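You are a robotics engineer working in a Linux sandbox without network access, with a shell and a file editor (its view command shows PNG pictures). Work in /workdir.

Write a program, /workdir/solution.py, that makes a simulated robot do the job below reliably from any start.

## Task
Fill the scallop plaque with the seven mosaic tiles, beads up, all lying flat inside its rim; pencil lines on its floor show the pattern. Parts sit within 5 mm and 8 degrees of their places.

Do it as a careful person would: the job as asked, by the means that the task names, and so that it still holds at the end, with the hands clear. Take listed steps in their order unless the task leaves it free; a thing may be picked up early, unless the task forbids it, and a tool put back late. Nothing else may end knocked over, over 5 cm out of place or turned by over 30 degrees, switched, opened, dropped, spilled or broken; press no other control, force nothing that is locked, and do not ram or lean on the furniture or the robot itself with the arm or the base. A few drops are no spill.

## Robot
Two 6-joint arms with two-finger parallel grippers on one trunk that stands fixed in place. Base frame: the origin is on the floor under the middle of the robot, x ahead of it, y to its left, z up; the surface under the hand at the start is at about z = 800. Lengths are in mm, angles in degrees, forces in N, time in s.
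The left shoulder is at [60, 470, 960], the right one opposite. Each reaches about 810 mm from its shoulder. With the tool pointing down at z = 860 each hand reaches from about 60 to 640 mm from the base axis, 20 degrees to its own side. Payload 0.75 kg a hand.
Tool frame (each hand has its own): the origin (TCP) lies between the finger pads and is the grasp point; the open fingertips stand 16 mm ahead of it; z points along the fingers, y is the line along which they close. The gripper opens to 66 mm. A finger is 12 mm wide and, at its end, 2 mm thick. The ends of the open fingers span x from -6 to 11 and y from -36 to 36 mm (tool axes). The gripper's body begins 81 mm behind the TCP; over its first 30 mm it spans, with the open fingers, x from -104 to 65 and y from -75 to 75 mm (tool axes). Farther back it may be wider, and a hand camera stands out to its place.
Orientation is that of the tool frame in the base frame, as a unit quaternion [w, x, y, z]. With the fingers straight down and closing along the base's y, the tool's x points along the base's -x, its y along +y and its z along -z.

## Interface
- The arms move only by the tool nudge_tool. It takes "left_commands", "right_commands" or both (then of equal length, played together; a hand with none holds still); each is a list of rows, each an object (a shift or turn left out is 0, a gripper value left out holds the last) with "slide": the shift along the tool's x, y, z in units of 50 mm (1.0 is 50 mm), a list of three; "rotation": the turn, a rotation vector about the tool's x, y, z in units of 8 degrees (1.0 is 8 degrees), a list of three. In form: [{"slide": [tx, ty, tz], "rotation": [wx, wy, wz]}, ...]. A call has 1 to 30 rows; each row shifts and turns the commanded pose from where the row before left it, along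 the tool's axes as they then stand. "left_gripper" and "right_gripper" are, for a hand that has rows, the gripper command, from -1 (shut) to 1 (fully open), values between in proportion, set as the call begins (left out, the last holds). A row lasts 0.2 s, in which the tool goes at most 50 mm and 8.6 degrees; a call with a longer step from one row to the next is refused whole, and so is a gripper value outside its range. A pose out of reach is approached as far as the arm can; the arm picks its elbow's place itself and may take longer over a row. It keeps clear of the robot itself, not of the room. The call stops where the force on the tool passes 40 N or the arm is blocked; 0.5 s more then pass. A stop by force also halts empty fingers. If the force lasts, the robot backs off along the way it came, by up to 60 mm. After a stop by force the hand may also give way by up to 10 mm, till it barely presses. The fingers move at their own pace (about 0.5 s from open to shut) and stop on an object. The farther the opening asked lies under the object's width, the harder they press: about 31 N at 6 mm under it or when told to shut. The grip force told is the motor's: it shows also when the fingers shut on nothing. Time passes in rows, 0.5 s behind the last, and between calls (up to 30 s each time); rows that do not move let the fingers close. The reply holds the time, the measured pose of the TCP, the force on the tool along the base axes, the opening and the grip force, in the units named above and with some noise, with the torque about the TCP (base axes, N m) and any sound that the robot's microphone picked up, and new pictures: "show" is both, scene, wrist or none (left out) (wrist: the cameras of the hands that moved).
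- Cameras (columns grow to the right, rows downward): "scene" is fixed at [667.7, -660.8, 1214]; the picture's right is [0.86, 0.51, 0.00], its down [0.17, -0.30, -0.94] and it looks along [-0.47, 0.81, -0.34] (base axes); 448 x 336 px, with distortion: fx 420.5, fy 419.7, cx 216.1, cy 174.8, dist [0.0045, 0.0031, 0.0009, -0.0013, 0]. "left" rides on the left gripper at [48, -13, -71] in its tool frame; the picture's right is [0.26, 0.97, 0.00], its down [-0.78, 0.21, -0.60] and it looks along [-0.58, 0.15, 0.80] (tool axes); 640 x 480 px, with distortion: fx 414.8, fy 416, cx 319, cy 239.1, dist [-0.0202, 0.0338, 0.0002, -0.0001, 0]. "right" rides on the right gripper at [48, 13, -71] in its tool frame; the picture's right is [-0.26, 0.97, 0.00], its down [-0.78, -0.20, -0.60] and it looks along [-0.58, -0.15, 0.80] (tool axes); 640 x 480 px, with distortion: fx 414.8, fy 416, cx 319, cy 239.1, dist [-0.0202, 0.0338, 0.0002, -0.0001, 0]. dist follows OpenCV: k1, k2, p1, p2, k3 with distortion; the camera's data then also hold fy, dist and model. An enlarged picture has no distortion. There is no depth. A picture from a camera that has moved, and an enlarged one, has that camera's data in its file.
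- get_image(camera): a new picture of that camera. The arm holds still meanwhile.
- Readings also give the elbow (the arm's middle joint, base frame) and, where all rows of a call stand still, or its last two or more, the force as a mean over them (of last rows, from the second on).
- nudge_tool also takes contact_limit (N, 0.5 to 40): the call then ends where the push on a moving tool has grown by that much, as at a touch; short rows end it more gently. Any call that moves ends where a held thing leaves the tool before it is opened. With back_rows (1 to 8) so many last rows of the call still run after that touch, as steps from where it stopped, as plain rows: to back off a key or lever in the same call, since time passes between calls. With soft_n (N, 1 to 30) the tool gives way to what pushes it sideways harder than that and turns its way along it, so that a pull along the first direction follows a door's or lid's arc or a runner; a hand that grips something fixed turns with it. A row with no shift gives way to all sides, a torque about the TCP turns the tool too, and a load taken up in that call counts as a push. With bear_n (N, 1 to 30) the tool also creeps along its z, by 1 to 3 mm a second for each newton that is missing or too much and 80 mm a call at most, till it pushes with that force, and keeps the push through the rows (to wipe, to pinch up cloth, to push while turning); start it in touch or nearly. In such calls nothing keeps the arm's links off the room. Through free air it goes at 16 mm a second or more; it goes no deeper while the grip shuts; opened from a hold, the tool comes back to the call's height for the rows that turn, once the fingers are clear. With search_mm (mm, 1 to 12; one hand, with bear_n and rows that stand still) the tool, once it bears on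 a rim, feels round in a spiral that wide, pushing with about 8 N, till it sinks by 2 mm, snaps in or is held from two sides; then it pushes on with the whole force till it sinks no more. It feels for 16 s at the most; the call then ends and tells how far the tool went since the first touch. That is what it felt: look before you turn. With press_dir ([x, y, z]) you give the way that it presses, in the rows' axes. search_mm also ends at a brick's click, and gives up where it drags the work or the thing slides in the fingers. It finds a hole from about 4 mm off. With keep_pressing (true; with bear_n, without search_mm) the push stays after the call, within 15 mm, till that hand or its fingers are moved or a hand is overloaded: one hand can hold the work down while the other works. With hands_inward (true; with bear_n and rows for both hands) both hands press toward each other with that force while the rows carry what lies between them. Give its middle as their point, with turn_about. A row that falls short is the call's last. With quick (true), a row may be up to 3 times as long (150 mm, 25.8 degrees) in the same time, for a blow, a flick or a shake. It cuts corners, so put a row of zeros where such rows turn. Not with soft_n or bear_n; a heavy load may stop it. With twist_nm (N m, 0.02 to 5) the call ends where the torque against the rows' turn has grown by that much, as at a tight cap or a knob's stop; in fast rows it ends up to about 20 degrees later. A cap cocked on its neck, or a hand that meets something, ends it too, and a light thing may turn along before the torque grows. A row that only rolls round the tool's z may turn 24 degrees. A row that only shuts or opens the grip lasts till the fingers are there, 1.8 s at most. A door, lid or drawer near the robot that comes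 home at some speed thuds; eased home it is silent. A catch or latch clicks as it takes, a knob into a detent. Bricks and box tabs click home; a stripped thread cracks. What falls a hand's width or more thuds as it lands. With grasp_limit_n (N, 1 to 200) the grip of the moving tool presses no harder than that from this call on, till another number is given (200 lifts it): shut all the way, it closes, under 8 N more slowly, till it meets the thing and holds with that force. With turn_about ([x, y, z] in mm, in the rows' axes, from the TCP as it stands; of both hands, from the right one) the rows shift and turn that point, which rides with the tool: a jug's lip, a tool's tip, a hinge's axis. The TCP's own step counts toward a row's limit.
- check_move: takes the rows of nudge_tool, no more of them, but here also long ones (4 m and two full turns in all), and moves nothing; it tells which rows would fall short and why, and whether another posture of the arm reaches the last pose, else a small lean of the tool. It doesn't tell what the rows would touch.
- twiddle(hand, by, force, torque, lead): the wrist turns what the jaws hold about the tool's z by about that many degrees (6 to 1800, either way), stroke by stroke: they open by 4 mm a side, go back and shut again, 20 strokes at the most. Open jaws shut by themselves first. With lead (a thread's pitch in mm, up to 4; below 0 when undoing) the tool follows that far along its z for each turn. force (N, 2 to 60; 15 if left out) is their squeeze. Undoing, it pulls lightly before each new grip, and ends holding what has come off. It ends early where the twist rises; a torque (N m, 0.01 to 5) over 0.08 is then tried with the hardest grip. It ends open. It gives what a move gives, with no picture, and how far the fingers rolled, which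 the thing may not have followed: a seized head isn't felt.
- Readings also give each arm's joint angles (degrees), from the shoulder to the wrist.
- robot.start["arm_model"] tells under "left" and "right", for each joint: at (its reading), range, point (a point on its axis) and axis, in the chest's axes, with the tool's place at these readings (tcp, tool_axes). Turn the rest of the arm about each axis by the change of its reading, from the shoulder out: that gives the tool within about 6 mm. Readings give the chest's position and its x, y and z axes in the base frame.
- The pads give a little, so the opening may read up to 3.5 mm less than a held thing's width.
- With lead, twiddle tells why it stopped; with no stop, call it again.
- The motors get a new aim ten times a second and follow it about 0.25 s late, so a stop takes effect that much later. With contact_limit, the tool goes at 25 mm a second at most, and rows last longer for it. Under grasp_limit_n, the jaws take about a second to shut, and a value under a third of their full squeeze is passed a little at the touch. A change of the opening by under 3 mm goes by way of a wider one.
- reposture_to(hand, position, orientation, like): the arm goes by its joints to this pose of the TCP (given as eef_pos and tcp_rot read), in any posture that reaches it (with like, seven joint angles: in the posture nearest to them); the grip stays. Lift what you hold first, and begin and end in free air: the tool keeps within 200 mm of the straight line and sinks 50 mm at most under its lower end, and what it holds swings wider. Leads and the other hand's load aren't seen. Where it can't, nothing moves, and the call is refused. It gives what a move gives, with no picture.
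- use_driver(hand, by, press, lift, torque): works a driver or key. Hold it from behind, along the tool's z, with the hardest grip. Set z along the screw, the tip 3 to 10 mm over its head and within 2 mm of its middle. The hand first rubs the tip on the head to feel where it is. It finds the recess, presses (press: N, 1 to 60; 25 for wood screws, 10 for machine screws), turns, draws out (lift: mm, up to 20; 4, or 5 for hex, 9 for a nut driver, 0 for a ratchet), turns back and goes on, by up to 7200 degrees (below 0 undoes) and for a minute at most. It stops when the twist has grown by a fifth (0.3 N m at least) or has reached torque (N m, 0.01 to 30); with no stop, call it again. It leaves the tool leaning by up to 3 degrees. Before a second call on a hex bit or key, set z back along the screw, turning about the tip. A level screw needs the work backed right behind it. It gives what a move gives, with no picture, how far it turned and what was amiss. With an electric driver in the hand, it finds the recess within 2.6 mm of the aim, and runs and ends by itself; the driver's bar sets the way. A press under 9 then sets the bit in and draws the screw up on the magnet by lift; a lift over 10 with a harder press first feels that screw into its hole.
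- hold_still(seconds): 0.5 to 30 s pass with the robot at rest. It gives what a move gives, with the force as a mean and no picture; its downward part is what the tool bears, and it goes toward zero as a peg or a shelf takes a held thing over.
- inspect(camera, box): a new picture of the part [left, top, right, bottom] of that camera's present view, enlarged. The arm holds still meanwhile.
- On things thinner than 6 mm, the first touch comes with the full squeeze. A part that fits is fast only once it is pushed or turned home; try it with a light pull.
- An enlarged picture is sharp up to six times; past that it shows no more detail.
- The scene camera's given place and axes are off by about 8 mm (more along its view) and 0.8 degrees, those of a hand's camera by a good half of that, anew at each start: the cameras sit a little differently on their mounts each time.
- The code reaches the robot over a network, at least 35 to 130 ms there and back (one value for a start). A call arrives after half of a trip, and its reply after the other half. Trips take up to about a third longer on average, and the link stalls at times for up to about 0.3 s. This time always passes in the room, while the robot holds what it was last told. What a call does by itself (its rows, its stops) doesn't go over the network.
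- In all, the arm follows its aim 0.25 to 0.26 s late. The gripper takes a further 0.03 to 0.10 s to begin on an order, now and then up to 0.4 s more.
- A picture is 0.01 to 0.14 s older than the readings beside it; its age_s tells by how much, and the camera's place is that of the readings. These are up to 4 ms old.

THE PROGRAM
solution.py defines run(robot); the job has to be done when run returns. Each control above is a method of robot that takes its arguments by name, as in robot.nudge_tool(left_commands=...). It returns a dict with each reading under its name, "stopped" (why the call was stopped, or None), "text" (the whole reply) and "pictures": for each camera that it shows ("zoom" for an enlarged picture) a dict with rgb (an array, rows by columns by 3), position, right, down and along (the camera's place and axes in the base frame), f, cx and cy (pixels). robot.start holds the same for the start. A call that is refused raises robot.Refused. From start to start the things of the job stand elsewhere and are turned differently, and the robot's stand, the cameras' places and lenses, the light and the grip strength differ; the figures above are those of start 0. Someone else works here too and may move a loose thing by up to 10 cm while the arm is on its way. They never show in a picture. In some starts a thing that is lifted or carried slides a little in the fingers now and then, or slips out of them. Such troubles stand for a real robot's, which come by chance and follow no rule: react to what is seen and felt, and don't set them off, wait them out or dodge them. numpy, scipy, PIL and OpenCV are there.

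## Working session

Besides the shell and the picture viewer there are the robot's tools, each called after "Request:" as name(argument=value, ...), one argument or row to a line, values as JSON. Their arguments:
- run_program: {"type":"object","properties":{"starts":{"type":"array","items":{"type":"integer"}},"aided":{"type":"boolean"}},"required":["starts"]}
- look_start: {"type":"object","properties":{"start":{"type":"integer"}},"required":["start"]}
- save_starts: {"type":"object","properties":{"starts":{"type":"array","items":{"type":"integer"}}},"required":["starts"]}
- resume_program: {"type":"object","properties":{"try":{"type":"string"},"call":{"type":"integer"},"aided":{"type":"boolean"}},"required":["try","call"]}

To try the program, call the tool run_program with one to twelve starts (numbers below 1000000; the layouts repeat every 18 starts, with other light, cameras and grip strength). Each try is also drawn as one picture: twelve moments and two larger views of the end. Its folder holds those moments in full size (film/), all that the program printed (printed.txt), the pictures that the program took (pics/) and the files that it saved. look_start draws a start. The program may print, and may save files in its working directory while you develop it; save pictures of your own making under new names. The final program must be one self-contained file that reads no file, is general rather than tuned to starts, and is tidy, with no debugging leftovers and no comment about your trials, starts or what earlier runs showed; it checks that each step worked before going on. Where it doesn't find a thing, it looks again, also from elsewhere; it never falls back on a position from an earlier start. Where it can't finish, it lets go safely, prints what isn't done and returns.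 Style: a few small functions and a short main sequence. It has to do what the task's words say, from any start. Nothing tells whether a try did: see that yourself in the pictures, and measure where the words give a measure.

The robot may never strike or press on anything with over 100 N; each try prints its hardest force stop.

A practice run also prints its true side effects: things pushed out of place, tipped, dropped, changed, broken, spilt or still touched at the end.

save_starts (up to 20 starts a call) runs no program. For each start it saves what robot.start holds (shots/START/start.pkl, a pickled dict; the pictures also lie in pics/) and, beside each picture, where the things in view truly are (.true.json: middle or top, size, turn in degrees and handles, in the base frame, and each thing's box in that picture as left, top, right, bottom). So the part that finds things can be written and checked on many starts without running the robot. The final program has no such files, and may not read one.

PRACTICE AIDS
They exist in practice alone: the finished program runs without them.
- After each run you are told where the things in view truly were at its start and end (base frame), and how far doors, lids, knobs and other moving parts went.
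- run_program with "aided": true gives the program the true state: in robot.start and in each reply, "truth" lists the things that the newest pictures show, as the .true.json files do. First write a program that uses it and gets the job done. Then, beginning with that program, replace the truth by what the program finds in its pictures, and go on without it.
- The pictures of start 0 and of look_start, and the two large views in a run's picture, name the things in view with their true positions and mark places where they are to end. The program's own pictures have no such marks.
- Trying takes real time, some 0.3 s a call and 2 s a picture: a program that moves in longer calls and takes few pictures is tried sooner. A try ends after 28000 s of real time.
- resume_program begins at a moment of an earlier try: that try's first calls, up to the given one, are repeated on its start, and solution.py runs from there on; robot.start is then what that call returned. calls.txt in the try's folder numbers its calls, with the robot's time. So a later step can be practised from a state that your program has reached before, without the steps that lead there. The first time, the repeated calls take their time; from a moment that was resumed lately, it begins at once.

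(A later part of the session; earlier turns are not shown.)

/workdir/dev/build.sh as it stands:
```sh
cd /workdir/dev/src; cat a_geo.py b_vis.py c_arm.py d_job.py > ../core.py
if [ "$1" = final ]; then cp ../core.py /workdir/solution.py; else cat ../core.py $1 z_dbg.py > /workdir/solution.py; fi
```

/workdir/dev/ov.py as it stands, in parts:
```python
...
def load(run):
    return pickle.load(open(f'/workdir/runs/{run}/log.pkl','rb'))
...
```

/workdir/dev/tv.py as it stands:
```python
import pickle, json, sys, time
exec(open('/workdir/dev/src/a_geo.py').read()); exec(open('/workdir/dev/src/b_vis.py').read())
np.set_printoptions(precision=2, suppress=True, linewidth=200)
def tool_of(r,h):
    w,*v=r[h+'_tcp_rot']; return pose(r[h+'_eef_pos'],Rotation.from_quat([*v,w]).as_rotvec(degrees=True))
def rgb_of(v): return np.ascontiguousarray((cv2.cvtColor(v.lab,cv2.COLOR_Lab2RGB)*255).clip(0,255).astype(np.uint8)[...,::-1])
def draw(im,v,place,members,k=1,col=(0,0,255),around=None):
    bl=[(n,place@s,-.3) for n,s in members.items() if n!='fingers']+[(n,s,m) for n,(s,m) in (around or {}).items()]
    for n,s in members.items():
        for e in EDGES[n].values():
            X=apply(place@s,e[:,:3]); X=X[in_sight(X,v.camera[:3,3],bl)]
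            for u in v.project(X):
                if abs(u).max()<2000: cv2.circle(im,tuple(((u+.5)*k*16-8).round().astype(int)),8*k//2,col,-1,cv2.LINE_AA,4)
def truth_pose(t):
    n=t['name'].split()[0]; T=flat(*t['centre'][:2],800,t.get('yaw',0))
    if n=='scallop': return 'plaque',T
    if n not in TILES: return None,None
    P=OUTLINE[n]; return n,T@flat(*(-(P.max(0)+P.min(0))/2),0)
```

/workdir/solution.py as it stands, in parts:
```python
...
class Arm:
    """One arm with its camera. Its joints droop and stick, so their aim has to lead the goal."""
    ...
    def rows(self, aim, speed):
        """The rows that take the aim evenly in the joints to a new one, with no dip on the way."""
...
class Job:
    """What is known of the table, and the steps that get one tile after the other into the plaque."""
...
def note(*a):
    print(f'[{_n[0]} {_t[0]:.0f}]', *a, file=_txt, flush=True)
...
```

Request:
run_program(
  starts=[3,6,10,11],
)

```text
start 3: the program ran to its end; ended at 648 s after 500 calls; force stops 0; side effects: none; picture: runs/015_start3/film.png
truly, at the start (base frame, mm): scallop plaque middle [473.0, 83.0, 811.0], turned -91.0 degrees; yellow mosaic tile middle [420.0, -61.0, 812.0], turned 11.0 degrees; teal mosaic tile middle [426.0, -262.0, 812.0], turned 147.0 degrees; pink mosaic tile middle [558.0, 252.0, 812.0], turned -74.0 degrees; blue mosaic tile middle [595.0, 41.0, 812.0], turned -92.0 degrees; purple mosaic tile middle [534.0, -234.0, 812.0], turned 137.0 degrees; green mosaic tile middle [415.0, 255.0, 812.0], turned 176.0 degrees; orange mosaic tile middle [548.0, 339.0, 812.0], turned 114.0 degrees; cream chipboard tag middle [755.0, 200.0, 801.0], turned -94.0 degrees; dark tag with a powdered star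 middle [755.0, 295.0, 801.0], turned -81.0 degrees
truly, at the end (base frame, mm): scallop plaque middle [473.0, 83.0, 811.0], turned -91.0 degrees; yellow mosaic tile middle [429.0, 84.0, 828.0], turned -91.0 degrees; teal mosaic tile middle [464.0, 136.0, 828.0], turned -92.0 degrees; pink mosaic tile middle [467.0, 86.0, 828.0], turned -91.0 degrees; blue mosaic tile middle [452.0, 32.0, 828.0], turned -91.0 degrees; purple mosaic tile middle [513.0, 124.0, 828.0], turned -91.0 degrees; green mosaic tile middle [511.0, 69.0, 828.0], turned -91.0 degrees; orange mosaic tile middle [503.0, 32.0, 828.0], turned -91.0 degrees; glue cap middle [660.0, -550.0, 813.0], turned -90.0 degrees
All seven tiles are laid.
calls 500 robot s 648.4 real s 946 cpu 94

start 6: the program ran to its end; ended at 704 s after 549 calls; force stops 0; side effects: none; picture: runs/015_start6/film.png
truly, at the start (base frame, mm): scallop plaque middle [483.0, 41.0, 811.0], turned -161.0 degrees; yellow mosaic tile middle [477.0, -103.0, 812.0], turned -3.0 degrees; teal mosaic tile middle [513.0, -203.0, 812.0], turned 149.0 degrees; pink mosaic tile middle [415.0, 317.0, 812.0], turned -62.0 degrees; blue mosaic tile middle [548.0, 211.0, 812.0], turned 34.0 degrees; purple mosaic tile middle [400.0, -246.0, 812.0], turned -119.0 degrees; green mosaic tile middle [452.0, 190.0, 812.0], turned 3.0 degrees; orange mosaic tile middle [631.0, 266.0, 812.0], turned -99.0 degrees
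truly, at the end (base frame, mm): scallop plaque middle [482.0, 42.0, 811.0], turned -161.0 degrees; yellow mosaic tile middle [467.0, 84.0, 828.0], turned -161.0 degrees; teal mosaic tile middle [528.0, 69.0, 828.0], turned -161.0 degrees; pink mosaic tile middle [481.0, 50.0, 828.0], turned -161.0 degrees; blue mosaic tile middle [427.0, 45.0, 828.0], turned -161.0 degrees; purple mosaic tile middle [534.0, 18.0, 828.0], turned -161.0 degrees; green mosaic tile middle [484.0, 1.0, 828.0], turned -161.0 degrees; orange mosaic tile middle [443.0, -3.0, 828.0], turned -161.0 degrees; glue cap middle [660.0, -550.0, 813.0], turned -90.0 degrees
truly, parts that move: switch of the heat tool slides from 0 (shut) to 10 (open) mm: 0 at the start, 0 to 0 on the way, 0 at the end
the teal tile is not where it was
All seven tiles are laid.
calls 549 robot s 703.8 real s 1013 cpu 100

start 10: the program ran to its end; ended at 598 s after 476 calls; force stops 0; side effects: none; picture: runs/015_start10/film.png
truly, at the start (base frame, mm): scallop plaque middle [417.0, 123.0, 811.0], turned -99.0 degrees; yellow mosaic tile middle [382.0, -215.0, 812.0], turned 67.0 degrees; teal mosaic tile middle [525.0, -152.0, 812.0], turned -39.0 degrees; pink mosaic tile middle [405.0, 369.0, 812.0], turned 3.0 degrees; blue mosaic tile middle [619.0, 128.0, 812.0], turned 22.0 degrees; purple mosaic tile middle [407.0, -115.0, 812.0], turned -121.0 degrees; green mosaic tile middle [568.0, 218.0, 812.0], turned 22.0 degrees; orange mosaic tile middle [509.0, 359.0, 812.0], turned -121.0 degrees; dark tag with a powdered star middle [705.0, 345.0, 801.0], turned -81.0 degrees; cream chipboard tag middle [705.0, 250.0, 801.0], turned -94.0 degrees
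truly, at the end (base frame, mm): scallop plaque middle [417.0, 123.0, 811.0], turned -99.0 degrees; yellow mosaic tile middle [372.0, 130.0, 828.0], turned -99.0 degrees; teal mosaic tile middle [414.0, 176.0, 828.0], turned -99.0 degrees; pink mosaic tile middle [410.0, 126.0, 828.0], turned -100.0 degrees; blue mosaic tile middle [389.0, 75.0, 828.0], turned -99.0 degrees; purple mosaic tile middle [462.0, 157.0, 828.0], turned -99.0 degrees; green mosaic tile middle [453.0, 103.0, 828.0], turned -99.0 degrees; orange mosaic tile middle [438.0, 68.0, 828.0], turned -99.0 degrees; glue cap middle [610.0, -500.0, 813.0], turned -90.0 degrees; bottle of craft glue middle [676.0, -586.0, 887.0], turned -70.0 degrees; pearl middle [708.0, -496.0, 829.0], turned 18.0 degrees; pearl middle [707.0, -486.0, 823.0], turned 36.0 degrees; pearl middle [706.0, -522.0, 827.0], turned 71.0 degrees; white bowl of pearls middle [710.0, -504.0, 828.0], turned -90.0 degrees; silver filigree bead middle [711.0, -508.0, 825.0], turned 99.0 degrees; pearl middle [716.0, -480.0, 827.0], turned 66.0 degrees
the yellow tile is not where it was
the yellow tile needs another grasp
All seven tiles are laid.
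calls 476 robot s 598.1 real s 872 cpu 85

start 11: the program ran to its end; ended at 574 s after 463 calls; force stops 0; side effects: none; picture: runs/015_start11/film.png
truly, at the start (base frame, mm): scallop plaque middle [536.0, 203.0, 811.0], turned -169.0 degrees; yellow mosaic tile middle [568.0, 58.0, 812.0], turned -4.0 degrees; teal mosaic tile middle [547.0, -193.0, 812.0], turned -120.0 degrees; pink mosaic tile middle [465.0, 478.0, 812.0], turned 140.0 degrees; blue mosaic tile middle [535.0, 362.0, 812.0], turned -169.0 degrees; purple mosaic tile middle [435.0, -54.0, 812.0], turned -115.0 degrees; green mosaic tile middle [428.0, 353.0, 812.0], turned 59.0 degrees; orange mosaic tile middle [633.0, 382.0, 812.0], turned 159.0 degrees
truly, at the end (base frame, mm): scallop plaque middle [536.0, 203.0, 811.0], turned -169.0 degrees; yellow mosaic tile middle [527.0, 247.0, 828.0], turned -169.0 degrees; teal mosaic tile middle [585.0, 223.0, 828.0], turned -169.0 degrees; pink mosaic tile middle [538.0, 209.0, 828.0], turned -169.0 degrees; blue mosaic tile middle [482.0, 213.0, 828.0], turned -169.0 degrees; purple mosaic tile middle [585.0, 173.0, 828.0], turned -168.0 degrees; green mosaic tile middle [530.0, 162.0, 828.0], turned -169.0 degrees; orange mosaic tile middle [493.0, 162.0, 828.0], turned -169.0 degrees; glue cap middle [660.0, -450.0, 813.0], turned -90.0 degrees; bottle of craft glue middle [726.0, -536.0, 887.0], turned -70.0 degrees
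truly, parts that move: switch of the heat tool slides from 0 (shut) to 10 (open) mm: 0 at the start, 0 to 0 on the way, 0 at the end
the teal tile does not sit in the fingers
the teal tile is not where it was
All seven tiles are laid.
calls 463 robot s 574.4 real s 861 cpu 86
```

```bash
cd /workdir; ls runs/015_start11 | head -20; for s in 3 6 10 11; do grep -E "ROUTE|INSERT.*False|SETBACK|TOUCH F|TEXT|ENTRY (pink|green)" runs/015_start$s/trace.txt | cut -c1-200; grep LAID runs/015_start$s/trace.txt | tail -1; echo; done; du -sh runs; df -h /workdir | tail -1
```

```text
calls.txt
film
film.png
log.pkl
pics
printed.txt
solution.py
trace.txt
[11 19] ROUTE yellow [426.7 -77.8 795.5  -2.1   0.3  11. ] 38 cost 10.9 right 60 0 [390. -60. 800.   0.   0. -30.]
[46 67] ROUTE yellow [391.5 -57.9 799.9   0.7  -0.3 -30.1] 38 cost 6.7 left 330 -17 None
[95 126] ROUTE teal [ 421.9 -276.2  806.7   -3.3   -0.6  146.9] 53 cost 10.7 right 240 0 [390. -60. 800.   0.   0. 180.]
[130 178] ROUTE teal [390.8 -58.5 800.3  -0.3  -0.5 180. ] 53 cost 6.7 left 120 -17 None
[177 236] ROUTE blue [608.4  33.1 791.1  -2.4   0.5 -89.9] 54 cost 20.9 left 45 -35 [390. -60. 800.  -0.  -0. -90.]
[209 282] ROUTE blue [392.  -62.3 805.4  -0.4  -1.1 -90.1] 54 cost 5.9 left 30 -17 None
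[251 326] ROUTE purple [ 539.2 -245.2  802.4   -0.8    3.5  136.9] 75 cost 10.3 right 225 0 [ 390.  -60.  800.   -0.   -0. -150.]
[286 377] ROUTE purple [ 391.1  -58.   800.1    0.9    0.6 -150. ] 75 cost 6.1 left 90 -17 None
[331 434] ROUTE orange [563.7 334.3 804.8  -0.8  -0.8 113.1] 78 cost 10.5 left 300 0 [530. 340. 800.   0.   0. -30.]
[365 483] ROUTE orange [533.3 339.1 800.3   0.1  -0.9 -29.7] 78 cost 5.7 left 45 -17 None
[407 531] ROUTE green [423.6 246.7 804.   -2.2   1.  174.8] 94 cost 7.7 left 195 17 None
[422 550] ENTRY green [-0.2 -1.2 -0. ] clear 1.27
[450 582] ENTRY pink [-0.3  0.5  0.1] clear 0.62
[450 582] ROUTE pink [565.5 245.6 805.3   0.3  -1.3 -75.1] 123 cost 3.8 left 15 -9 None
[465 602] ENTRY pink [-0.3  0.5  0.1] clear 0.62
[481 619] INSERT pink False
[499 640] LAID blue [ 0.4 -0.1  0.4] 0.1; orange [ 0.8  0.2 -0. ] -0.1; teal [-0.4  0.1 -0.1] 0.2; pink [-0.3  0.5  0.6] 0.6; yellow [0.2 0.7 0.3] 0.6; green [0.4 0.3 0.2] 0.3; purple [-0.8 -0.3  0.1] 0.2;

[12 24] ROUTE yellow [ 475.2 -102.9  794.3    0.2    1.4   -1.1] 18 cost 12.8 right 105 0 [ 390.  -80.  800.   -0.   -0. -120.]
[45 66] ROUTE yellow [ 391.2  -79.   801.7    0.5    0.2 -120. ] 18 cost 7.9 left 225 24 None
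[90 119] ROUTE teal [ 507.2 -202.9  794.6    3.3   -0.1  151.5] 36 cost 12.6 right 240 0 [390. -80. 800.   0.   0. 180.]
[124 167] ROUTE teal [391.1 -79.4 801.9  -0.8  -0.8 179.9] 36 cost 8.6 left 135 -24 None
[130 181] SETBACK the teal tile is not where it was
[133 185] ROUTE teal [ 390.  -123.2  785.1   -0.3    9.  -177.3] 36 cost 12.7 right 225 0 [390. -80. 800.   0.   0. 180.]
[167 232] ROUTE teal [ 391.1  -78.5  802.     0.6    0.5 -179.9] 36 cost 9.2 left 270 24 None
[213 286] ROUTE blue [534.5 247.4 795.8   3.8   3.1  34.9] 45 cost 8.7 left 345 0 [550. 240. 800.   0.   0. -60.]
[248 333] ROUTE blue [553.2 238.6 799.1  -0.   -0.7 -60.1] 45 cost 4.2 left 75 -9 None
[292 381] ROUTE purple [ 394.6 -252.   796.1   -2.1    1.9 -118.8] 77 cost 13.8 right 195 0 [390. -80. 800.   0.   0. 180.]
[327 431] ROUTE purple [391.5 -79.  801.4  -0.9  -1.  180. ] 77 cost 9.5 left 120 -24 None
[372 485] ROUTE orange [626.2 308.5 789.    0.    3.9 -97.3] 96 cost 5.7 left 90 -17 None
[403 520] INSERT orange False
[425 544] ROUTE green [443.8 222.4 797.3   3.    2.1   5.4] 116 cost 13.2 left 30 0 [ 570.  320.  800.   -0.   -0. -120.]
[458 591] ROUTE green [ 569.8  321.4  800.2    0.2    0.1 -120.1] 117 cost 8.4 left 105 -24 None
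[474 609] ENTRY green [ 0.3 -1.7 -0. ] clear 1.63
[502 640] ROUTE pink [404.6 342.6 811.6   2.5   2.4 -60.2] 146 cost 5.7 left 120 -9 None
[517 659] ENTRY pink [-0.5  0.3 -0.1] clear 1.29
[548 696] LAID green [-1.7  1.1  0.1] -0.3; blue [ 0.2 -0.4 -0.2] 0.2; yellow [ 0.3 -0.1 -0.2] 0.2; pink [ 0.7 -0.7 -0.2] 0.2; purple [-1.3  0.7  0.1] -0.7; orange [ 1.1 -0.7 -0.3] 0.1; teal [-0.7  0.6  0.1] -0.2;

[11 20] ROUTE yellow [ 385.2 -225.   804.8   -1.5    0.4   66.6] 27 cost 8.6 right 30 0 [330. -40. 800.   0.   0. -30.]
[46 68] ROUTE yellow [331.5 -37.4 799.1   0.8  -0.4 -30.1] 27 cost 4.0 left 330 -9 None
[52 80] SETBACK the yellow tile is not where it was
[60 94] ROUTE yellow [ 343.4 -139.7  800.8   -2.    -1.   -35.3] 25 cost 10.5 left 135 24 None
[63 103] SETBACK the yellow tile needs another grasp
[63 103] ROUTE yellow [ 327.  -135.1  810.5   -4.1    2.9  -30.6] 25 cost 12.8 left 120 24 None
[108 148] ROUTE teal [ 535.8 -163.3  802.3   -1.5   -0.5  -40.2] 38 cost 9.5 right 75 -9 [ 350.  -40.  800.   -0.   -0. -120.]
[143 196] ROUTE teal [ 351.5  -38.6  800.3    0.8    0.1 -119.9] 38 cost 4.1 left 90 -9 None
[188 248] ROUTE blue [602.7 121.  799.8  -3.5   4.5  24.5] 47 cost 10.6 left 105 24 [330. 240. 800.   0.   0. -60.]
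[220 291] ROUTE blue [332.6 238.6 805.1  -0.5  -1.  -60.1] 47 cost 2.2 left 0 0 None
[264 337] ROUTE purple [ 404.4 -127.8  802.4   -0.6   -0.5 -121.7] 106 cost 8.9 right 180 0 [ 350.  -60.  800.   -0.   -0. -150.]
[299 386] ROUTE purple [ 351.4  -57.7  800.     1.     0.7 -150.1] 106 cost 4.8 left 90 -9 None
[346 440] ROUTE orange [ 499.8  342.4  805.5   -2.7   -3.7 -117.3] 122 cost 2.6 left 30 0 None
[389 489] ROUTE green [552.2 206.9 792.3  -3.9   3.   24.3] 161 cost 3.2 left 15 0 None
[404 509] ENTRY green [ 0.7 -1.6  0.1] clear 1.43
[432 541] ROUTE pink [383.2 343.2 792.6  -3.5   2.9   7.2] 207 cost 3.3 left 0 0 None
[447 561] ENTRY pink [-0.  -0.2  0.1] clear 1.05
[475 592] LAID purple [-0.1  0.2  0.5] 0.3; teal [-0.2 -0.3  0.1] 0.4; green [0.4 0.3 0.1] 0.3; orange [ 1.2 -1.   0.2] -0.1; pink [ 0.2 -0.5 -1.1] 0.4; yellow [ 0.  -0.4 -0. ] 0.4; blue [ 0.2 -0.4  0.1] 0.2;

[11 20] ROUTE yellow [580.2  50.4 803.4  -1.1  -1.6  -4. ] 29 cost 12.7 left 165 24 [390.  80. 800.   0.   0.  60.]
[45 67] ROUTE yellow [391.6  77.  800.5  -0.8  -0.1  59.6] 29 cost 3.0 left 225 0 None
[87 114] ROUTE teal [ 568.  -211.2  799.     3.    -1.2 -118. ] 35 cost 10.1 right 195 -17 [ 390.   40.  800.   -0.   -0. -150.]
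[122 163] ROUTE teal [ 390.9   42.8  800.6    0.6    0.6 -149.9] 35 cost 3.6 left 150 -9 None
[139 187] SETBACK the teal tile does not sit in the fingers
[140 189] SETBACK the teal tile is not where it was
[145 196] ROUTE teal [ 383.2   48.4  795.9   -0.1    2.8 -148.2] 37 cost 5.7 left 105 -9 None
[176 230] INSERT teal False
[200 255] ROUTE blue [ 522.8  357.1  796.2   -6.5    1.7 -172.5] 46 cost 3.1 left 75 0 None
[245 303] ROUTE purple [ 437.6  -61.9  803.8    0.6   -1.2 -114.8] 98 cost 9.2 right 225 0 [370. -20. 800.   0.   0. 180.]
[280 355] ROUTE purple [ 371.1  -17.9  799.2    0.5    0.7 -180. ] 98 cost 4.5 left 135 -9 None
[325 407] ROUTE orange [630.7 387.  776.2   5.9   0.1 155.3] 100 cost 5.1 left 180 -9 None
[368 456] ROUTE green [407.7 359.  802.8   3.4   2.5  56.2] 116 cost 5.5 left 195 0 None
[383 477] ENTRY green [-1.  -1.1  0.1] clear 1.13
[411 510] ENTRY pink [-0.8 -0.4  0.2] clear 0.84
[411 510] ROUTE pink [482.8 475.1 806.4   6.4   1.5 135.8] 149 cost 3.1 left 195 0 None
[426 529] ENTRY pink [-0.8 -0.4  0.2] clear 0.84
[442 547] INSERT pink False
[462 569] LAID purple [-1.4 -0.4  1. ] -0.0; pink [-1.1  0.9  0.1] 0.1; green [0.3 0.5 0.4] -0.0; yellow [-0.2 -0.5 -0. ] 0.3; blue [-0.4 -1.   0. ] 0.4; orange [0.1 1.  0.4] -0.2; teal [-0.7 -0.1  0.2] 0.0;

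1.5G	runs
/dev/vda        252G  3.0G   79G   4% /
```

View /workdir/runs/015_start11/film.png

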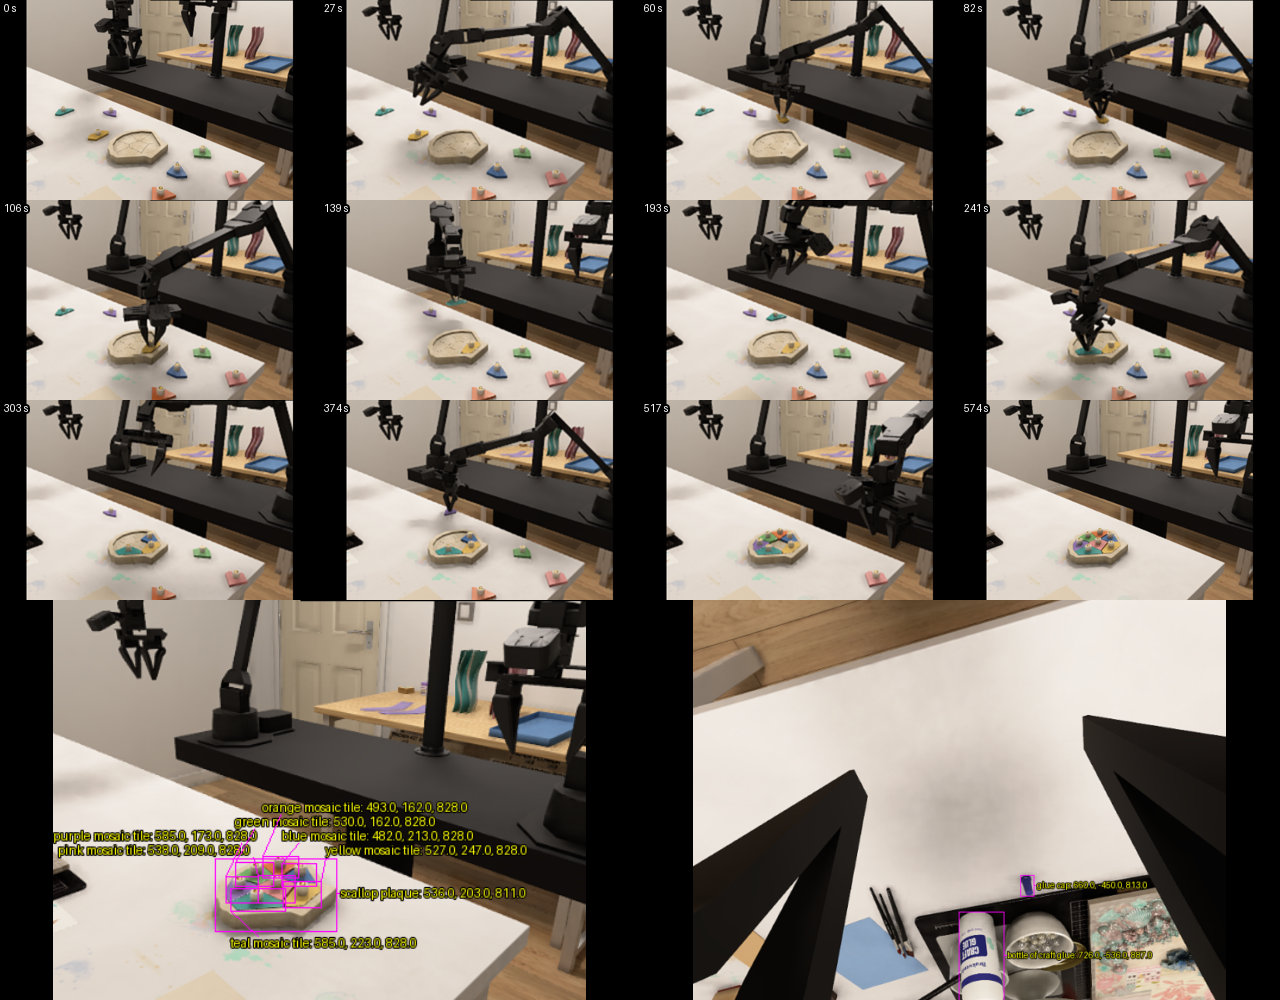

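```bash
cd /workdir; awk -F'[][ ]' '$2>=128 && $2<=146' runs/015_start11/trace.txt | cut -c1-200; cd dev; python3 - <<'E'
from ov import *
L=load('015_start11')
for i in range(134,141): print(i+1, L['calls'][i][0], L['calls'][i][2]['text'][:900].replace('\n',' | '),'\n') if i in (137,) else None
E
python3 ov.py 015_start11 2 135 139 142 145; python3 - <<'E'
import re,numpy as np,glob
for f in sorted(glob.glob('/workdir/runs/01[35]_start*/trace.txt')):
    E=[];prev=None
    for l in open(f):
        m=re.search(r'track \w+ \[([^\]]*)\]',l)
        if m:
            v=np.array(m[1].split(),float)
            if 7<v[2]<20: E.append(np.hypot(v[0],v[1]))
    print(f,len(E),np.percentile(E,[50,90]).round(2))
E
```

```text
[129 178]       step l [396.7  53.5 846.4] err [ 0.  -0.2  0.6] [0.1 0.2 0.1] bias [0.12, 0.08, -0.08, 0.09, 0.01, 0.19] 33.5
[131 180]       step l [397.6  53.4 837.1] err [-0.1  0.8 -0.5] [ 0.1  0.2 -0.2] bias [0.12, 0.08, -0.08, 0.1, -0.01, 0.13] 33.5
[133 182]       step l [397.9  52.9 830.1] err [0.1 0.5 0.1] [-0.1 -0.  -0.1] bias [0.12, 0.11, -0.14, 0.1, 0.04, 0.11] 33.5
[135 183]       step l [398.6  52.9 826.1] err [ 0.1 -0.6  1. ] [-0.3 -0.2 -0.2] bias [0.12, 0.15, -0.18, 0.1, 0.1, 0.07] 33.5
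[138 187]       step l [399.2  52.1 888.4] err [-0.7  0.2  0.3] [-0.2 -0.1  0.1] bias [0.12, 0.22, -0.3, 0.11, 0.19, 0.1] 0.0
[139 187] SETBACK the teal tile does not sit in the fingers
[140 189] SETBACK the teal tile is not where it was
[141 193]       step l [ 527.1  212.2 1031.5] err [-0.1  1.6  0.4] [-0.  -0.1  0. ] bias [0.09, 0.27, -0.37, 0.11, 0.22, 0.07] 66.1
[143 193]  locate plaque [ 527.1  206.7  799.1   -3.6    1.  -172.9] [(np.float64(0.95), 1161)]
[143 193] LAID yellow [ 0.1 -0.4 -0.6] 0.1;
[144 196]       step l [ 408.2   80.7 1069.3] err [-2.3  0.4  0.6] [ 0.1 -0.2 -0.2] bias [0.14, 0.39, -0.53, 0.06, 0.28, 0.04] 66.1
[145 196]  locate teal [ 383.2   48.4  795.9   -0.1    2.8 -148.2] [(np.float64(0.87), 156)]
[145 196] ROUTE teal [ 383.2   48.4  795.9   -0.1    2.8 -148.2] 37 cost 5.7 left 105 -9 None
[146 201]       step l [357.8  69.4 913.2] err [ 0.5  0.6 -0.3] [ 0.3 -0.   0.1] bias [0.14, 0.35, -0.48, 0.02, 0.21, 0.09] 66.1
138 nudge_tool t: 187.4 | left_eef_pos: [398.5, 52.3, 888.7] | left_tcp_rot: [0.051, 0.023, 0.998, 0.016] | left_contact_force: [-0.7, 2.2, -5.1] | left_mean force: [-1.34, 1.05, -5.12] | left_wrist_torque: [-0.21, -0.2, -0.04] | left_finger_gap: 0.0 | left_grasp_force: 25.8 | left_joint angles: [53.1, 39.6, 0.0, 63.1, -5.9, 75.2, 51.7] | left_elbow: [202.0, 280.0, 1153.0] | right_eef_pos: [329.0, -469.7, 1040.4] | right_tcp_rot: [-0.002, 0.0, 1.0, 0.002] | right_contact_force: [4.3, 0.3, -0.2] | right_mean force: [3.57, 0.25, -0.56] | right_wrist_torque: [-0.02, -0.08, -0.02] | right_finger_gap: 65.5 | right_grasp_force: 0.1 | right_joint angles: [-0.1, -16.6, 0.0, 111.3, 0.2, 85.6, -0.2] | right_elbow: [31.0, -470.0, 1265.1] | left joints allow a turn about the tool's z of: [220.0, -120.0] | chest position: [-0.1, 0.1, 959.8] | chest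 axes: [[1.0, 0.0, 0.0], [0.0, 1.0, 0.0], [0.0, 0.0, 1.0]] 

/workdir/runs/013_start0/trace.txt 21 [0.64 1.28]
/workdir/runs/013_start3/trace.txt 213 [1.46 2.79]
/workdir/runs/013_start7/trace.txt 18 [0.66 1.59]
/workdir/runs/013_start9/trace.txt 24 [0.97 1.97]
/workdir/runs/015_start10/trace.txt 21 [1.1  1.62]
/workdir/runs/015_start11/trace.txt 28 [0.8 1.8]
/workdir/runs/015_start3/trace.txt 24 [0.75 1.78]
/workdir/runs/015_start6/trace.txt 30 [1.23 2.44]
```

View /workdir/dev/v.png

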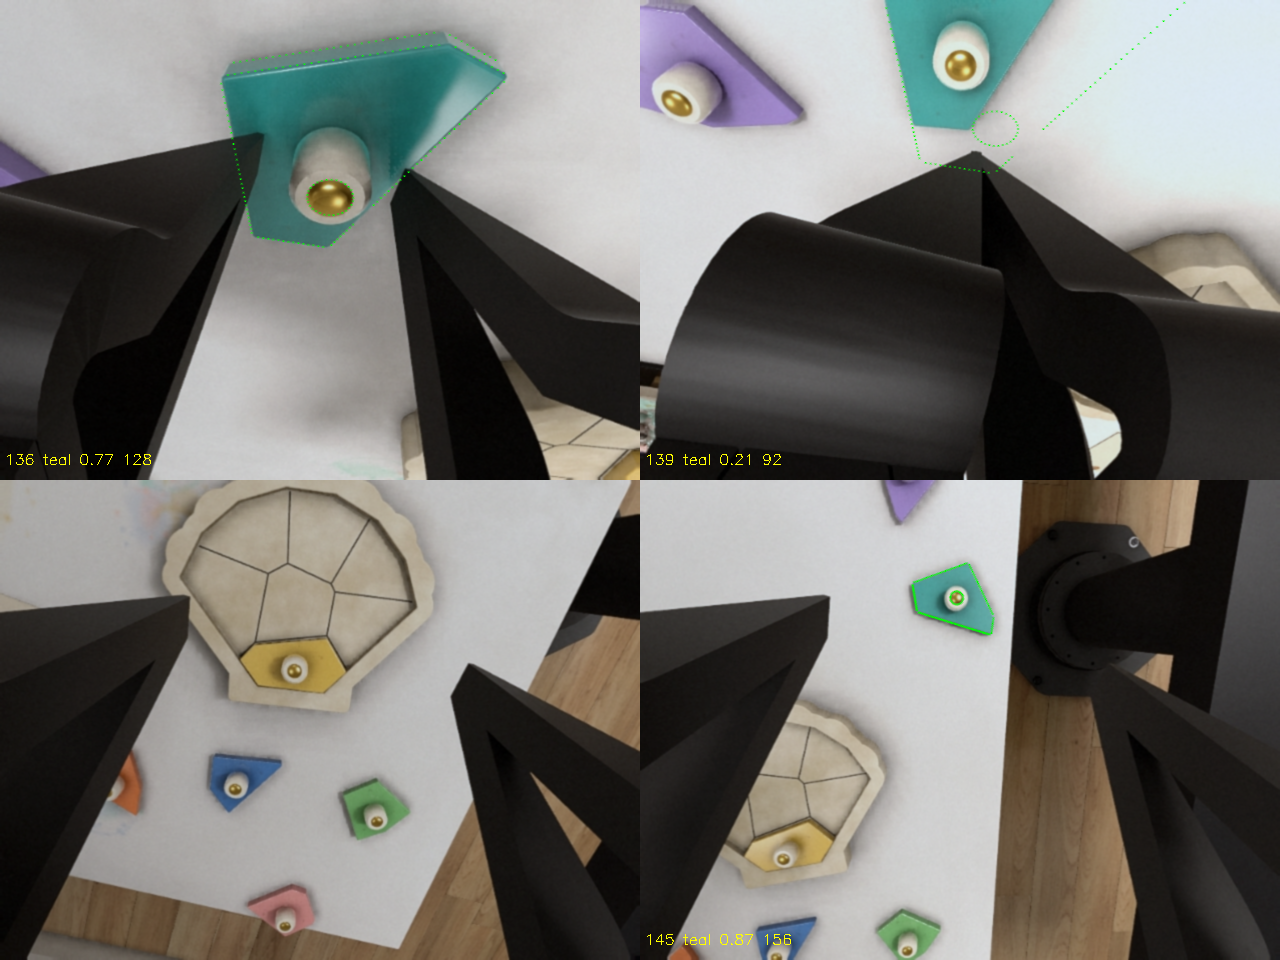

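```bash
cd /workdir/dev; python3 - <<'E'
from ov import *
L=load('015_start11')
for i in range(135,139): c=L['calls'][i]; print(i+1,c[0],c[2].get('left_finger_gap'),c[2].get('left_grasp_force'),c[2]['stopped'],[k for k in c[2] if 'ound' in k])
E
cat ../runs/015_start11/printed.txt; tail -3 ../runs/015_start11/calls.txt | cut -c1-200; ls ../runs/015_start11/film ../runs/015_start11/pics | head -24; ls ../start0 ../start0/pics; cat cells.py | head -30
```

```text
136 get_image None None None []
137 nudge_tool 16.6 32.8 None []
138 nudge_tool 0.0 25.8 None []
139 get_image None None None []
the teal tile does not sit in the fingers
the teal tile is not where it was
All seven tiles are laid.
calls 463 robot s 574.4 real s 861 cpu 86
461 568.9 s get_image
462 569.1 s inspect
463 574.4 s nudge_tool
../runs/015_start11/film:
00_0s.png
01_27s.png
02_60s.png
03_82s.png
04_106s.png
05_139s.png
06_193s.png
07_241s.png
08_303s.png
09_374s.png
10_517s.png
11_574s.png

../runs/015_start11/pics:
000_left.json
000_left.png
000_right.json
000_right.png
000_scene.json
000_scene.png
007_left.json
007_left.png
009_left.json
../start0:
pics

../start0/pics:
000_left.json
000_left.png
000_right.json
000_right.png
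000_scene.json
000_scene.png
from ba import *
from ba_tiles import N as N0, I as I0, O as O0
I0 = (I0 + I0[[1,0,9,8,7,6,5,4,3,2]]*[-1,1])/2
def clip(P, a, b, g):
    d = (b-a)/np.linalg.norm(b-a); n = np.array([-d[1], d[0]]); s = (P-a) @ n - g; out = []
    for i in range(len(P)):
        j = (i+1) % len(P)
        if s[i] >= 0: out.append(P[i])
        if s[i]*s[j] < 0: out.append(P[i]+(P[j]-P[i])*s[i]/(s[i]-s[j]))
    return np.array(out)
order = ['yellow', 'blue', 'orange', 'green', 'purple', 'teal']
def cells(s=1, g=1, g2=2):
    N, I = N0*s, I0*s; out = {}
    box = np.array([[-200,-200],[200,-200],[200,200],[-200,200.]])
    for i in range(10): box = clip(box, I[i], I[(i+1)%10], g2)
    P = box
    for i, k in enumerate(order):
        j = (i+1) % 6
        out[k] = clip(clip(clip(box, N[j], N[i], g), N[i], N[i+6], g), N[j+6], N[j], g)
        P = clip(P, N[i], N[j], g)
    out['pink'] = P
    return out
SZ = dict(yellow=(77,40), teal=(56,70), pink=(51,54), blue=(58,51), purple=(59,51), green=(53,52), orange=(58,48))
if __name__ == '__main__':
    f = lambda x: np.concatenate([np.ptp(P, axis=0)-SZ[k] for k, P in cells(*x).items()])
    r = least_squares(f, [1, 1, 2]); print(r.x.round(4).tolist(), r.fun)
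    for s in (.96, .98, 1, 1.02, 1.04):
        r = least_squares(lambda x: f([s, *x]), [1, 2]); print(s, r.x, np.abs(r.fun).max(), r.fun.std())
    for k, P in cells(1, 1.2, 2).items(): print(k, np.linalg.norm(P-np.roll(P,-1,0), axis=1))
```

```bash
cd /workdir/dev/src; cat > x_drop.py <<'E'

# ---- development only: drop each tile once
_D = dict(fraction=None, height=None, done=set(), rng=None)
_play, _lay, _guide = Arm.play, Job.lay, Job.guide
def _play2(s, rows, gap):
    if _D['fraction'] is not None and s.shut and len(rows) > 3:
        k = max(1, int((len(rows) - 2) * _D['fraction'])); _D['fraction'] = None
        _play(s, rows[:k], gap); note('DROP on the way', s.tool[:3, 3]); _play(s, rows[k:], 26); _play(s, [{}] * 3, 0)
    else: _play(s, rows, gap)
def _lay2(s):
    if _D['rng'] is None: _D['rng'] = np.random.default_rng(int(s.arms['left'].robot.start['left_eef_pos'][0] * 10))
    if s.tile not in _D['done']:
        _D['done'].add(s.tile); u = _D['rng'].uniform()
        if u < .6: _D['fraction'] = _D['rng'].uniform(.4, 1)
        else: _D['height'] = _D['rng'].choice([40, 23, 12.5])
    _lay(s)
def _guide2(s, place, height):
    if height == _D['height']:
        _D['height'] = None; note('DROP before', height); _play(s.arm, [{}] * 3, 26); _play(s.arm, [{}] * 3, 0)
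    return _guide(s, place, height)
Arm.play, Job.lay, Job.guide = _play2, _lay2, _guide2
E
cd ..; sh build.sh; cp ../solution.py good_0825.py; sh build.sh x_drop.py
```

```text
(no output)
```

Request:
run_program(
  starts=[1,4,5,8],
)

```text
start 1: the program ran to its end; ended at 932 s after 648 calls; force stops 0; side effects: none; picture: runs/016_start1/film.png
truly, at the start (base frame, mm): scallop plaque middle [459.0, 196.0, 811.0], turned -99.0 degrees; yellow mosaic tile middle [467.0, -23.0, 812.0], turned -56.0 degrees; teal mosaic tile middle [349.0, -114.0, 812.0], turned 90.0 degrees; pink mosaic tile middle [366.0, 369.0, 812.0], turned 76.0 degrees; blue mosaic tile middle [521.0, 362.0, 812.0], turned -10.0 degrees; purple mosaic tile middle [345.0, 5.0, 812.0], turned 106.0 degrees; green mosaic tile middle [314.0, 218.0, 812.0], turned 152.0 degrees; orange mosaic tile middle [531.0, 454.0, 812.0], turned -57.0 degrees; dark tag with a powdered star middle [655.0, 445.0, 801.0], turned -81.0 degrees; cream chipboard tag middle [655.0, 350.0, 801.0], turned -94.0 degrees; printed sheet of ice creams middle [712.0, 67.0, 801.0], its own corners [[663.0, 109.0, 800.0], [661.0, 29.0, 800.0], [761.0, 26.0, 800.0], [763.0, 106.0, 800.0]], 100% lying open; pale pink flower middle [748.0, -115.0, 827.0], turned -90.0 degrees
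truly, at the end (base frame, mm): scallop plaque middle [459.0, 196.0, 811.0], turned -99.0 degrees; yellow mosaic tile middle [414.0, 203.0, 828.0], turned -99.0 degrees; teal mosaic tile middle [456.0, 250.0, 828.0], turned -99.0 degrees; pink mosaic tile middle [451.0, 202.0, 828.0], turned -99.0 degrees; blue mosaic tile middle [430.0, 149.0, 828.0], turned -99.0 degrees; purple mosaic tile middle [503.0, 232.0, 828.0], turned -99.0 degrees; green mosaic tile middle [496.0, 179.0, 828.0], turned -99.0 degrees; orange mosaic tile middle [554.0, 336.0, 808.0], turned 94.0 degrees; glue cap middle [560.0, -400.0, 813.0], turned -90.0 degrees; bottle of craft glue middle [626.0, -486.0, 887.0], turned -70.0 degrees; wide flat brush middle [603.0, -598.0, 804.0], turned -9.0 degrees; round brush middle [596.0, -617.0, 803.0], turned -6.0 degrees; silver filigree bead middle [642.0, -388.0, 828.0], turned 137.0 degrees; pearl middle [647.0, -400.0, 824.0], turned -10.0 degrees; black brush in the water pot middle [668.0, -529.0, 863.0], turned 53.0 degrees; pearl middle [656.0, -422.0, 827.0], turned 71.0 degrees
truly, parts that move: switch of the heat tool slides from 0 (shut) to 10 (open) mm: 0 at the start, 0 to 0 on the way, 0 at the end
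the yellow tile does not sit in the fingers
the yellow tile is not where it was
the teal tile does not sit in the fingers
the teal tile is not where it was
the blue tile does not sit in the fingers
the blue tile is not where it was
the purple tile does not sit in the fingers
the purple tile is not where it was
the orange tile does not sit in the fingers
the orange tile is not where it was
the green tile does not sit in the fingers
the green tile is not where it was
the pink tile does not sit in the fingers
the pink tile is not where it was
Not done: these tiles are not in their cells: orange.
calls 647 robot s 931.9 real s 1223 cpu 126

start 4: the program ran to its end; ended at 948 s after 661 calls; force stops 0; side effects: none; picture: runs/016_start4/film.png
truly, at the start (base frame, mm): scallop plaque middle [322.0, 81.0, 811.0], turned -75.0 degrees; yellow mosaic tile middle [266.0, -170.0, 812.0], turned -61.0 degrees; teal mosaic tile middle [389.0, -270.0, 812.0], turned -50.0 degrees; pink mosaic tile middle [255.0, 290.0, 812.0], turned 70.0 degrees; blue mosaic tile middle [411.0, 267.0, 812.0], turned -160.0 degrees; purple mosaic tile middle [362.0, -119.0, 812.0], turned 133.0 degrees; green mosaic tile middle [501.0, 114.0, 812.0], turned 41.0 degrees; orange mosaic tile middle [478.0, 350.0, 812.0], turned 90.0 degrees; cream chipboard tag middle [605.0, 250.0, 801.0], turned -94.0 degrees
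truly, at the end (base frame, mm): scallop plaque middle [322.0, 81.0, 811.0], turned -75.0 degrees; yellow mosaic tile middle [279.0, 69.0, 828.0], turned -74.0 degrees; teal mosaic tile middle [297.0, 129.0, 828.0], turned -74.0 degrees; pink mosaic tile middle [313.0, 83.0, 828.0], turned -74.0 degrees; blue mosaic tile middle [315.0, 27.0, 828.0], turned -74.0 degrees; purple mosaic tile middle [348.0, 132.0, 828.0], turned -74.0 degrees; green mosaic tile middle [363.0, 79.0, 828.0], turned -74.0 degrees; orange mosaic tile middle [462.0, 154.0, 812.0], turned -154.0 degrees; glue cap middle [510.0, -500.0, 813.0], turned -90.0 degrees; bottle of craft glue middle [576.0, -586.0, 887.0], turned -70.0 degrees; silver filigree bead middle [592.0, -488.0, 828.0], turned 137.0 degrees; pearl middle [594.0, -511.0, 825.0], turned -19.0 degrees; pearl middle [594.0, -524.0, 827.0], turned 66.0 degrees; pearl middle [597.0, -500.0, 824.0], turned -10.0 degrees; pearl middle [608.0, -496.0, 829.0], turned 18.0 degrees; pearl middle [607.0, -486.0, 823.0], turned 36.0 degrees
truly, parts that move: switch of the heat tool slides from 0 (shut) to 10 (open) mm: 0 at the start, 0 to 0 on the way, 0 at the end
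the yellow tile does not sit in the fingers
the yellow tile is not where it was
the teal tile does not sit in the fingers
the teal tile is not where it was
the blue tile does not sit in the fingers
the blue tile is not where it was
the purple tile does not sit in the fingers
the purple tile is not where it was
the orange tile does not sit in the fingers
the orange tile is not where it was
the orange tile is not where it was
the orange tile is not where it was
the orange tile is not where it was
the green tile does not sit in the fingers
the green tile is not where it was
the pink tile does not sit in the fingers
the pink tile is not where it was
the orange tile is not where it was
Not done: these tiles are not in their cells: orange.
calls 661 robot s 948.0 real s 1265 cpu 137

start 5: the program ran to its end; ended at 934 s after 662 calls; force stops 0; side effects: none; picture: runs/016_start5/film.png
truly, at the start (base frame, mm): scallop plaque middle [362.0, 88.0, 811.0], turned -91.0 degrees; yellow mosaic tile middle [414.0, -119.0, 812.0], turned -82.0 degrees; teal mosaic tile middle [462.0, -237.0, 812.0], turned 23.0 degrees; pink mosaic tile middle [465.0, 238.0, 812.0], turned 162.0 degrees; blue mosaic tile middle [359.0, 307.0, 812.0], turned -47.0 degrees; purple mosaic tile middle [340.0, -178.0, 812.0], turned 89.0 degrees; green mosaic tile middle [578.0, 97.0, 812.0], turned -146.0 degrees; orange mosaic tile middle [299.0, 393.0, 812.0], turned -94.0 degrees; dark tag with a powdered star middle [655.0, 345.0, 801.0], turned -81.0 degrees; cream chipboard tag middle [655.0, 250.0, 801.0], turned -94.0 degrees; printed sheet of ice creams middle [712.0, -33.0, 801.0], its own corners [[663.0, 9.0, 800.0], [661.0, -71.0, 800.0], [761.0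, -74.0, 800.0], [763.0, 6.0, 800.0]], 100% lying open
truly, at the end (base frame, mm): scallop plaque middle [362.0, 88.0, 811.0], turned -91.0 degrees; yellow mosaic tile middle [318.0, 89.0, 828.0], turned -91.0 degrees; teal mosaic tile middle [353.0, 140.0, 828.0], turned -92.0 degrees; pink mosaic tile middle [458.0, 160.0, 813.0], turned 159.0 degrees; blue mosaic tile middle [340.0, 38.0, 828.0], turned -91.0 degrees; purple mosaic tile middle [402.0, 129.0, 828.0], turned -91.0 degrees; green mosaic tile middle [401.0, 74.0, 828.0], turned -91.0 degrees; orange mosaic tile middle [390.0, 36.0, 828.0], turned -91.0 degrees; glue cap middle [560.0, -500.0, 813.0], turned -90.0 degrees; bottle of craft glue middle [626.0, -586.0, 887.0], turned -70.0 degrees; silver filigree bead middle [642.0, -488.0, 828.0], turned 137.0 degrees; pearl middle [647.0, -500.0, 824.0], turned -10.0 degrees; pearl middle [658.0, -496.0, 829.0], turned 18.0 degrees; pearl middle [656.0, -522.0, 827.0], turned 71.0 degrees; pearl middle [657.0, -486.0, 823.0], turned 36.0 degrees; white bowl of pearls middle [660.0, -504.0, 828.0], turned -90.0 degrees
truly, parts that move: switch of the heat tool slides from 0 (shut) to 10 (open) mm: 0 at the start, 0 to 0 on the way, 0 at the end
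the yellow tile does not sit in the fingers
the yellow tile is not where it was
the teal tile does not sit in the fingers
the teal tile is not where it was
the blue tile does not sit in the fingers
the blue tile is not where it was
the purple tile does not sit in the fingers
the purple tile is not where it was
the orange tile does not sit in the fingers
the orange tile is not where it was
the green tile does not sit in the fingers
the green tile is not where it was
the pink tile does not sit in the fingers
the pink tile is not where it was
Not done: these tiles are not in their cells: pink.
calls 662 robot s 933.6 real s 1265 cpu 134

start 8: the program ran to its end; ended at 831 s after 610 calls; force stops 0; side effects: none; picture: runs/016_start8/film.png
truly, at the start (base frame, mm): scallop plaque middle [348.0, 66.0, 811.0], turned -93.0 degrees; yellow mosaic tile middle [239.0, -91.0, 812.0], turned -18.0 degrees; teal mosaic tile middle [399.0, -250.0, 812.0], turned 90.0 degrees; pink mosaic tile middle [295.0, 350.0, 812.0], turned 81.0 degrees; blue mosaic tile middle [391.0, 278.0, 812.0], turned 159.0 degrees; purple mosaic tile middle [264.0, -215.0, 812.0], turned -150.0 degrees; green mosaic tile middle [282.0, 243.0, 812.0], turned -14.0 degrees; orange mosaic tile middle [501.0, 154.0, 812.0], turned -85.0 degrees; printed sheet of ice creams middle [662.0, -83.0, 801.0], its own corners [[613.0, -41.0, 800.0], [611.0, -121.0, 800.0], [711.0, -124.0, 800.0], [713.0, -44.0, 800.0]], 100% lying open; cream chipboard tag middle [605.0, 200.0, 801.0], turned -94.0 degrees; pale pink flower middle [698.0, -265.0, 827.0], turned -90.0 degrees; mint daisy middle [746.0, -122.0, 813.0], turned -61.0 degrees; periwinkle daisy middle [743.0,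 -150.0, 818.0], turned -61.0 degrees
truly, at the end (base frame, mm): scallop plaque middle [348.0, 66.0, 811.0], turned -93.0 degrees; yellow mosaic tile middle [303.0, 68.0, 828.0], turned -93.0 degrees; teal mosaic tile middle [340.0, 119.0, 828.0], turned -94.0 degrees; pink mosaic tile middle [340.0, 70.0, 828.0], turned -93.0 degrees; blue mosaic tile middle [326.0, 15.0, 828.0], turned -93.0 degrees; purple mosaic tile middle [389.0, 105.0, 828.0], turned -93.0 degrees; green mosaic tile middle [289.0, 177.0, 812.0], turned -151.0 degrees; orange mosaic tile middle [375.0, 13.0, 828.0], turned -93.0 degrees; glue cap middle [510.0, -550.0, 813.0], turned -90.0 degrees; bottle of craft glue middle [576.0, -636.0, 887.0], turned -70.0 degrees; silver filigree bead middle [592.0, -538.0, 828.0], turned 137.0 degrees; pearl middle [594.0, -561.0, 825.0], turned -19.0 degrees; pearl middle [597.0, -550.0, 824.0], turned -10.0 degrees; pearl middle [594.0, -574.0, 827.0], turned 66.0 degrees; pearl middle [608.0, -546.0, 829.0], turned 18.0 degrees; pearl middle [607.0, -536.0, 823.0], turned 36.0 degrees
truly, parts that move: switch of the heat tool slides from 0 (shut) to 10 (open) mm: 0 at the start, 0 to 0 on the way, 0 at the end
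the yellow tile does not sit in the fingers
the yellow tile is not where it was
the teal tile does not sit in the fingers
the teal tile is not where it was
the blue tile does not sit in the fingers
the blue tile is not where it was
the blue tile needs another grasp
the purple tile does not sit in the fingers
the purple tile is not where it was
the orange tile does not sit in the fingers
the orange tile is not where it was
the green tile does not sit in the fingers
the green tile is not where it was
the green tile is not where it was
the green tile is not where it was
the green tile is not where it was
the pink tile does not sit in the fingers
the pink tile is not where it was
the green tile is not where it was
the green tile is not where it was
the green tile is not where it was
the green tile is not where it was
the green tile needs another grasp
the green tile needs another grasp
Not done: these tiles are not in their cells: green.
calls 610 robot s 831.0 real s 1136 cpu 125
```

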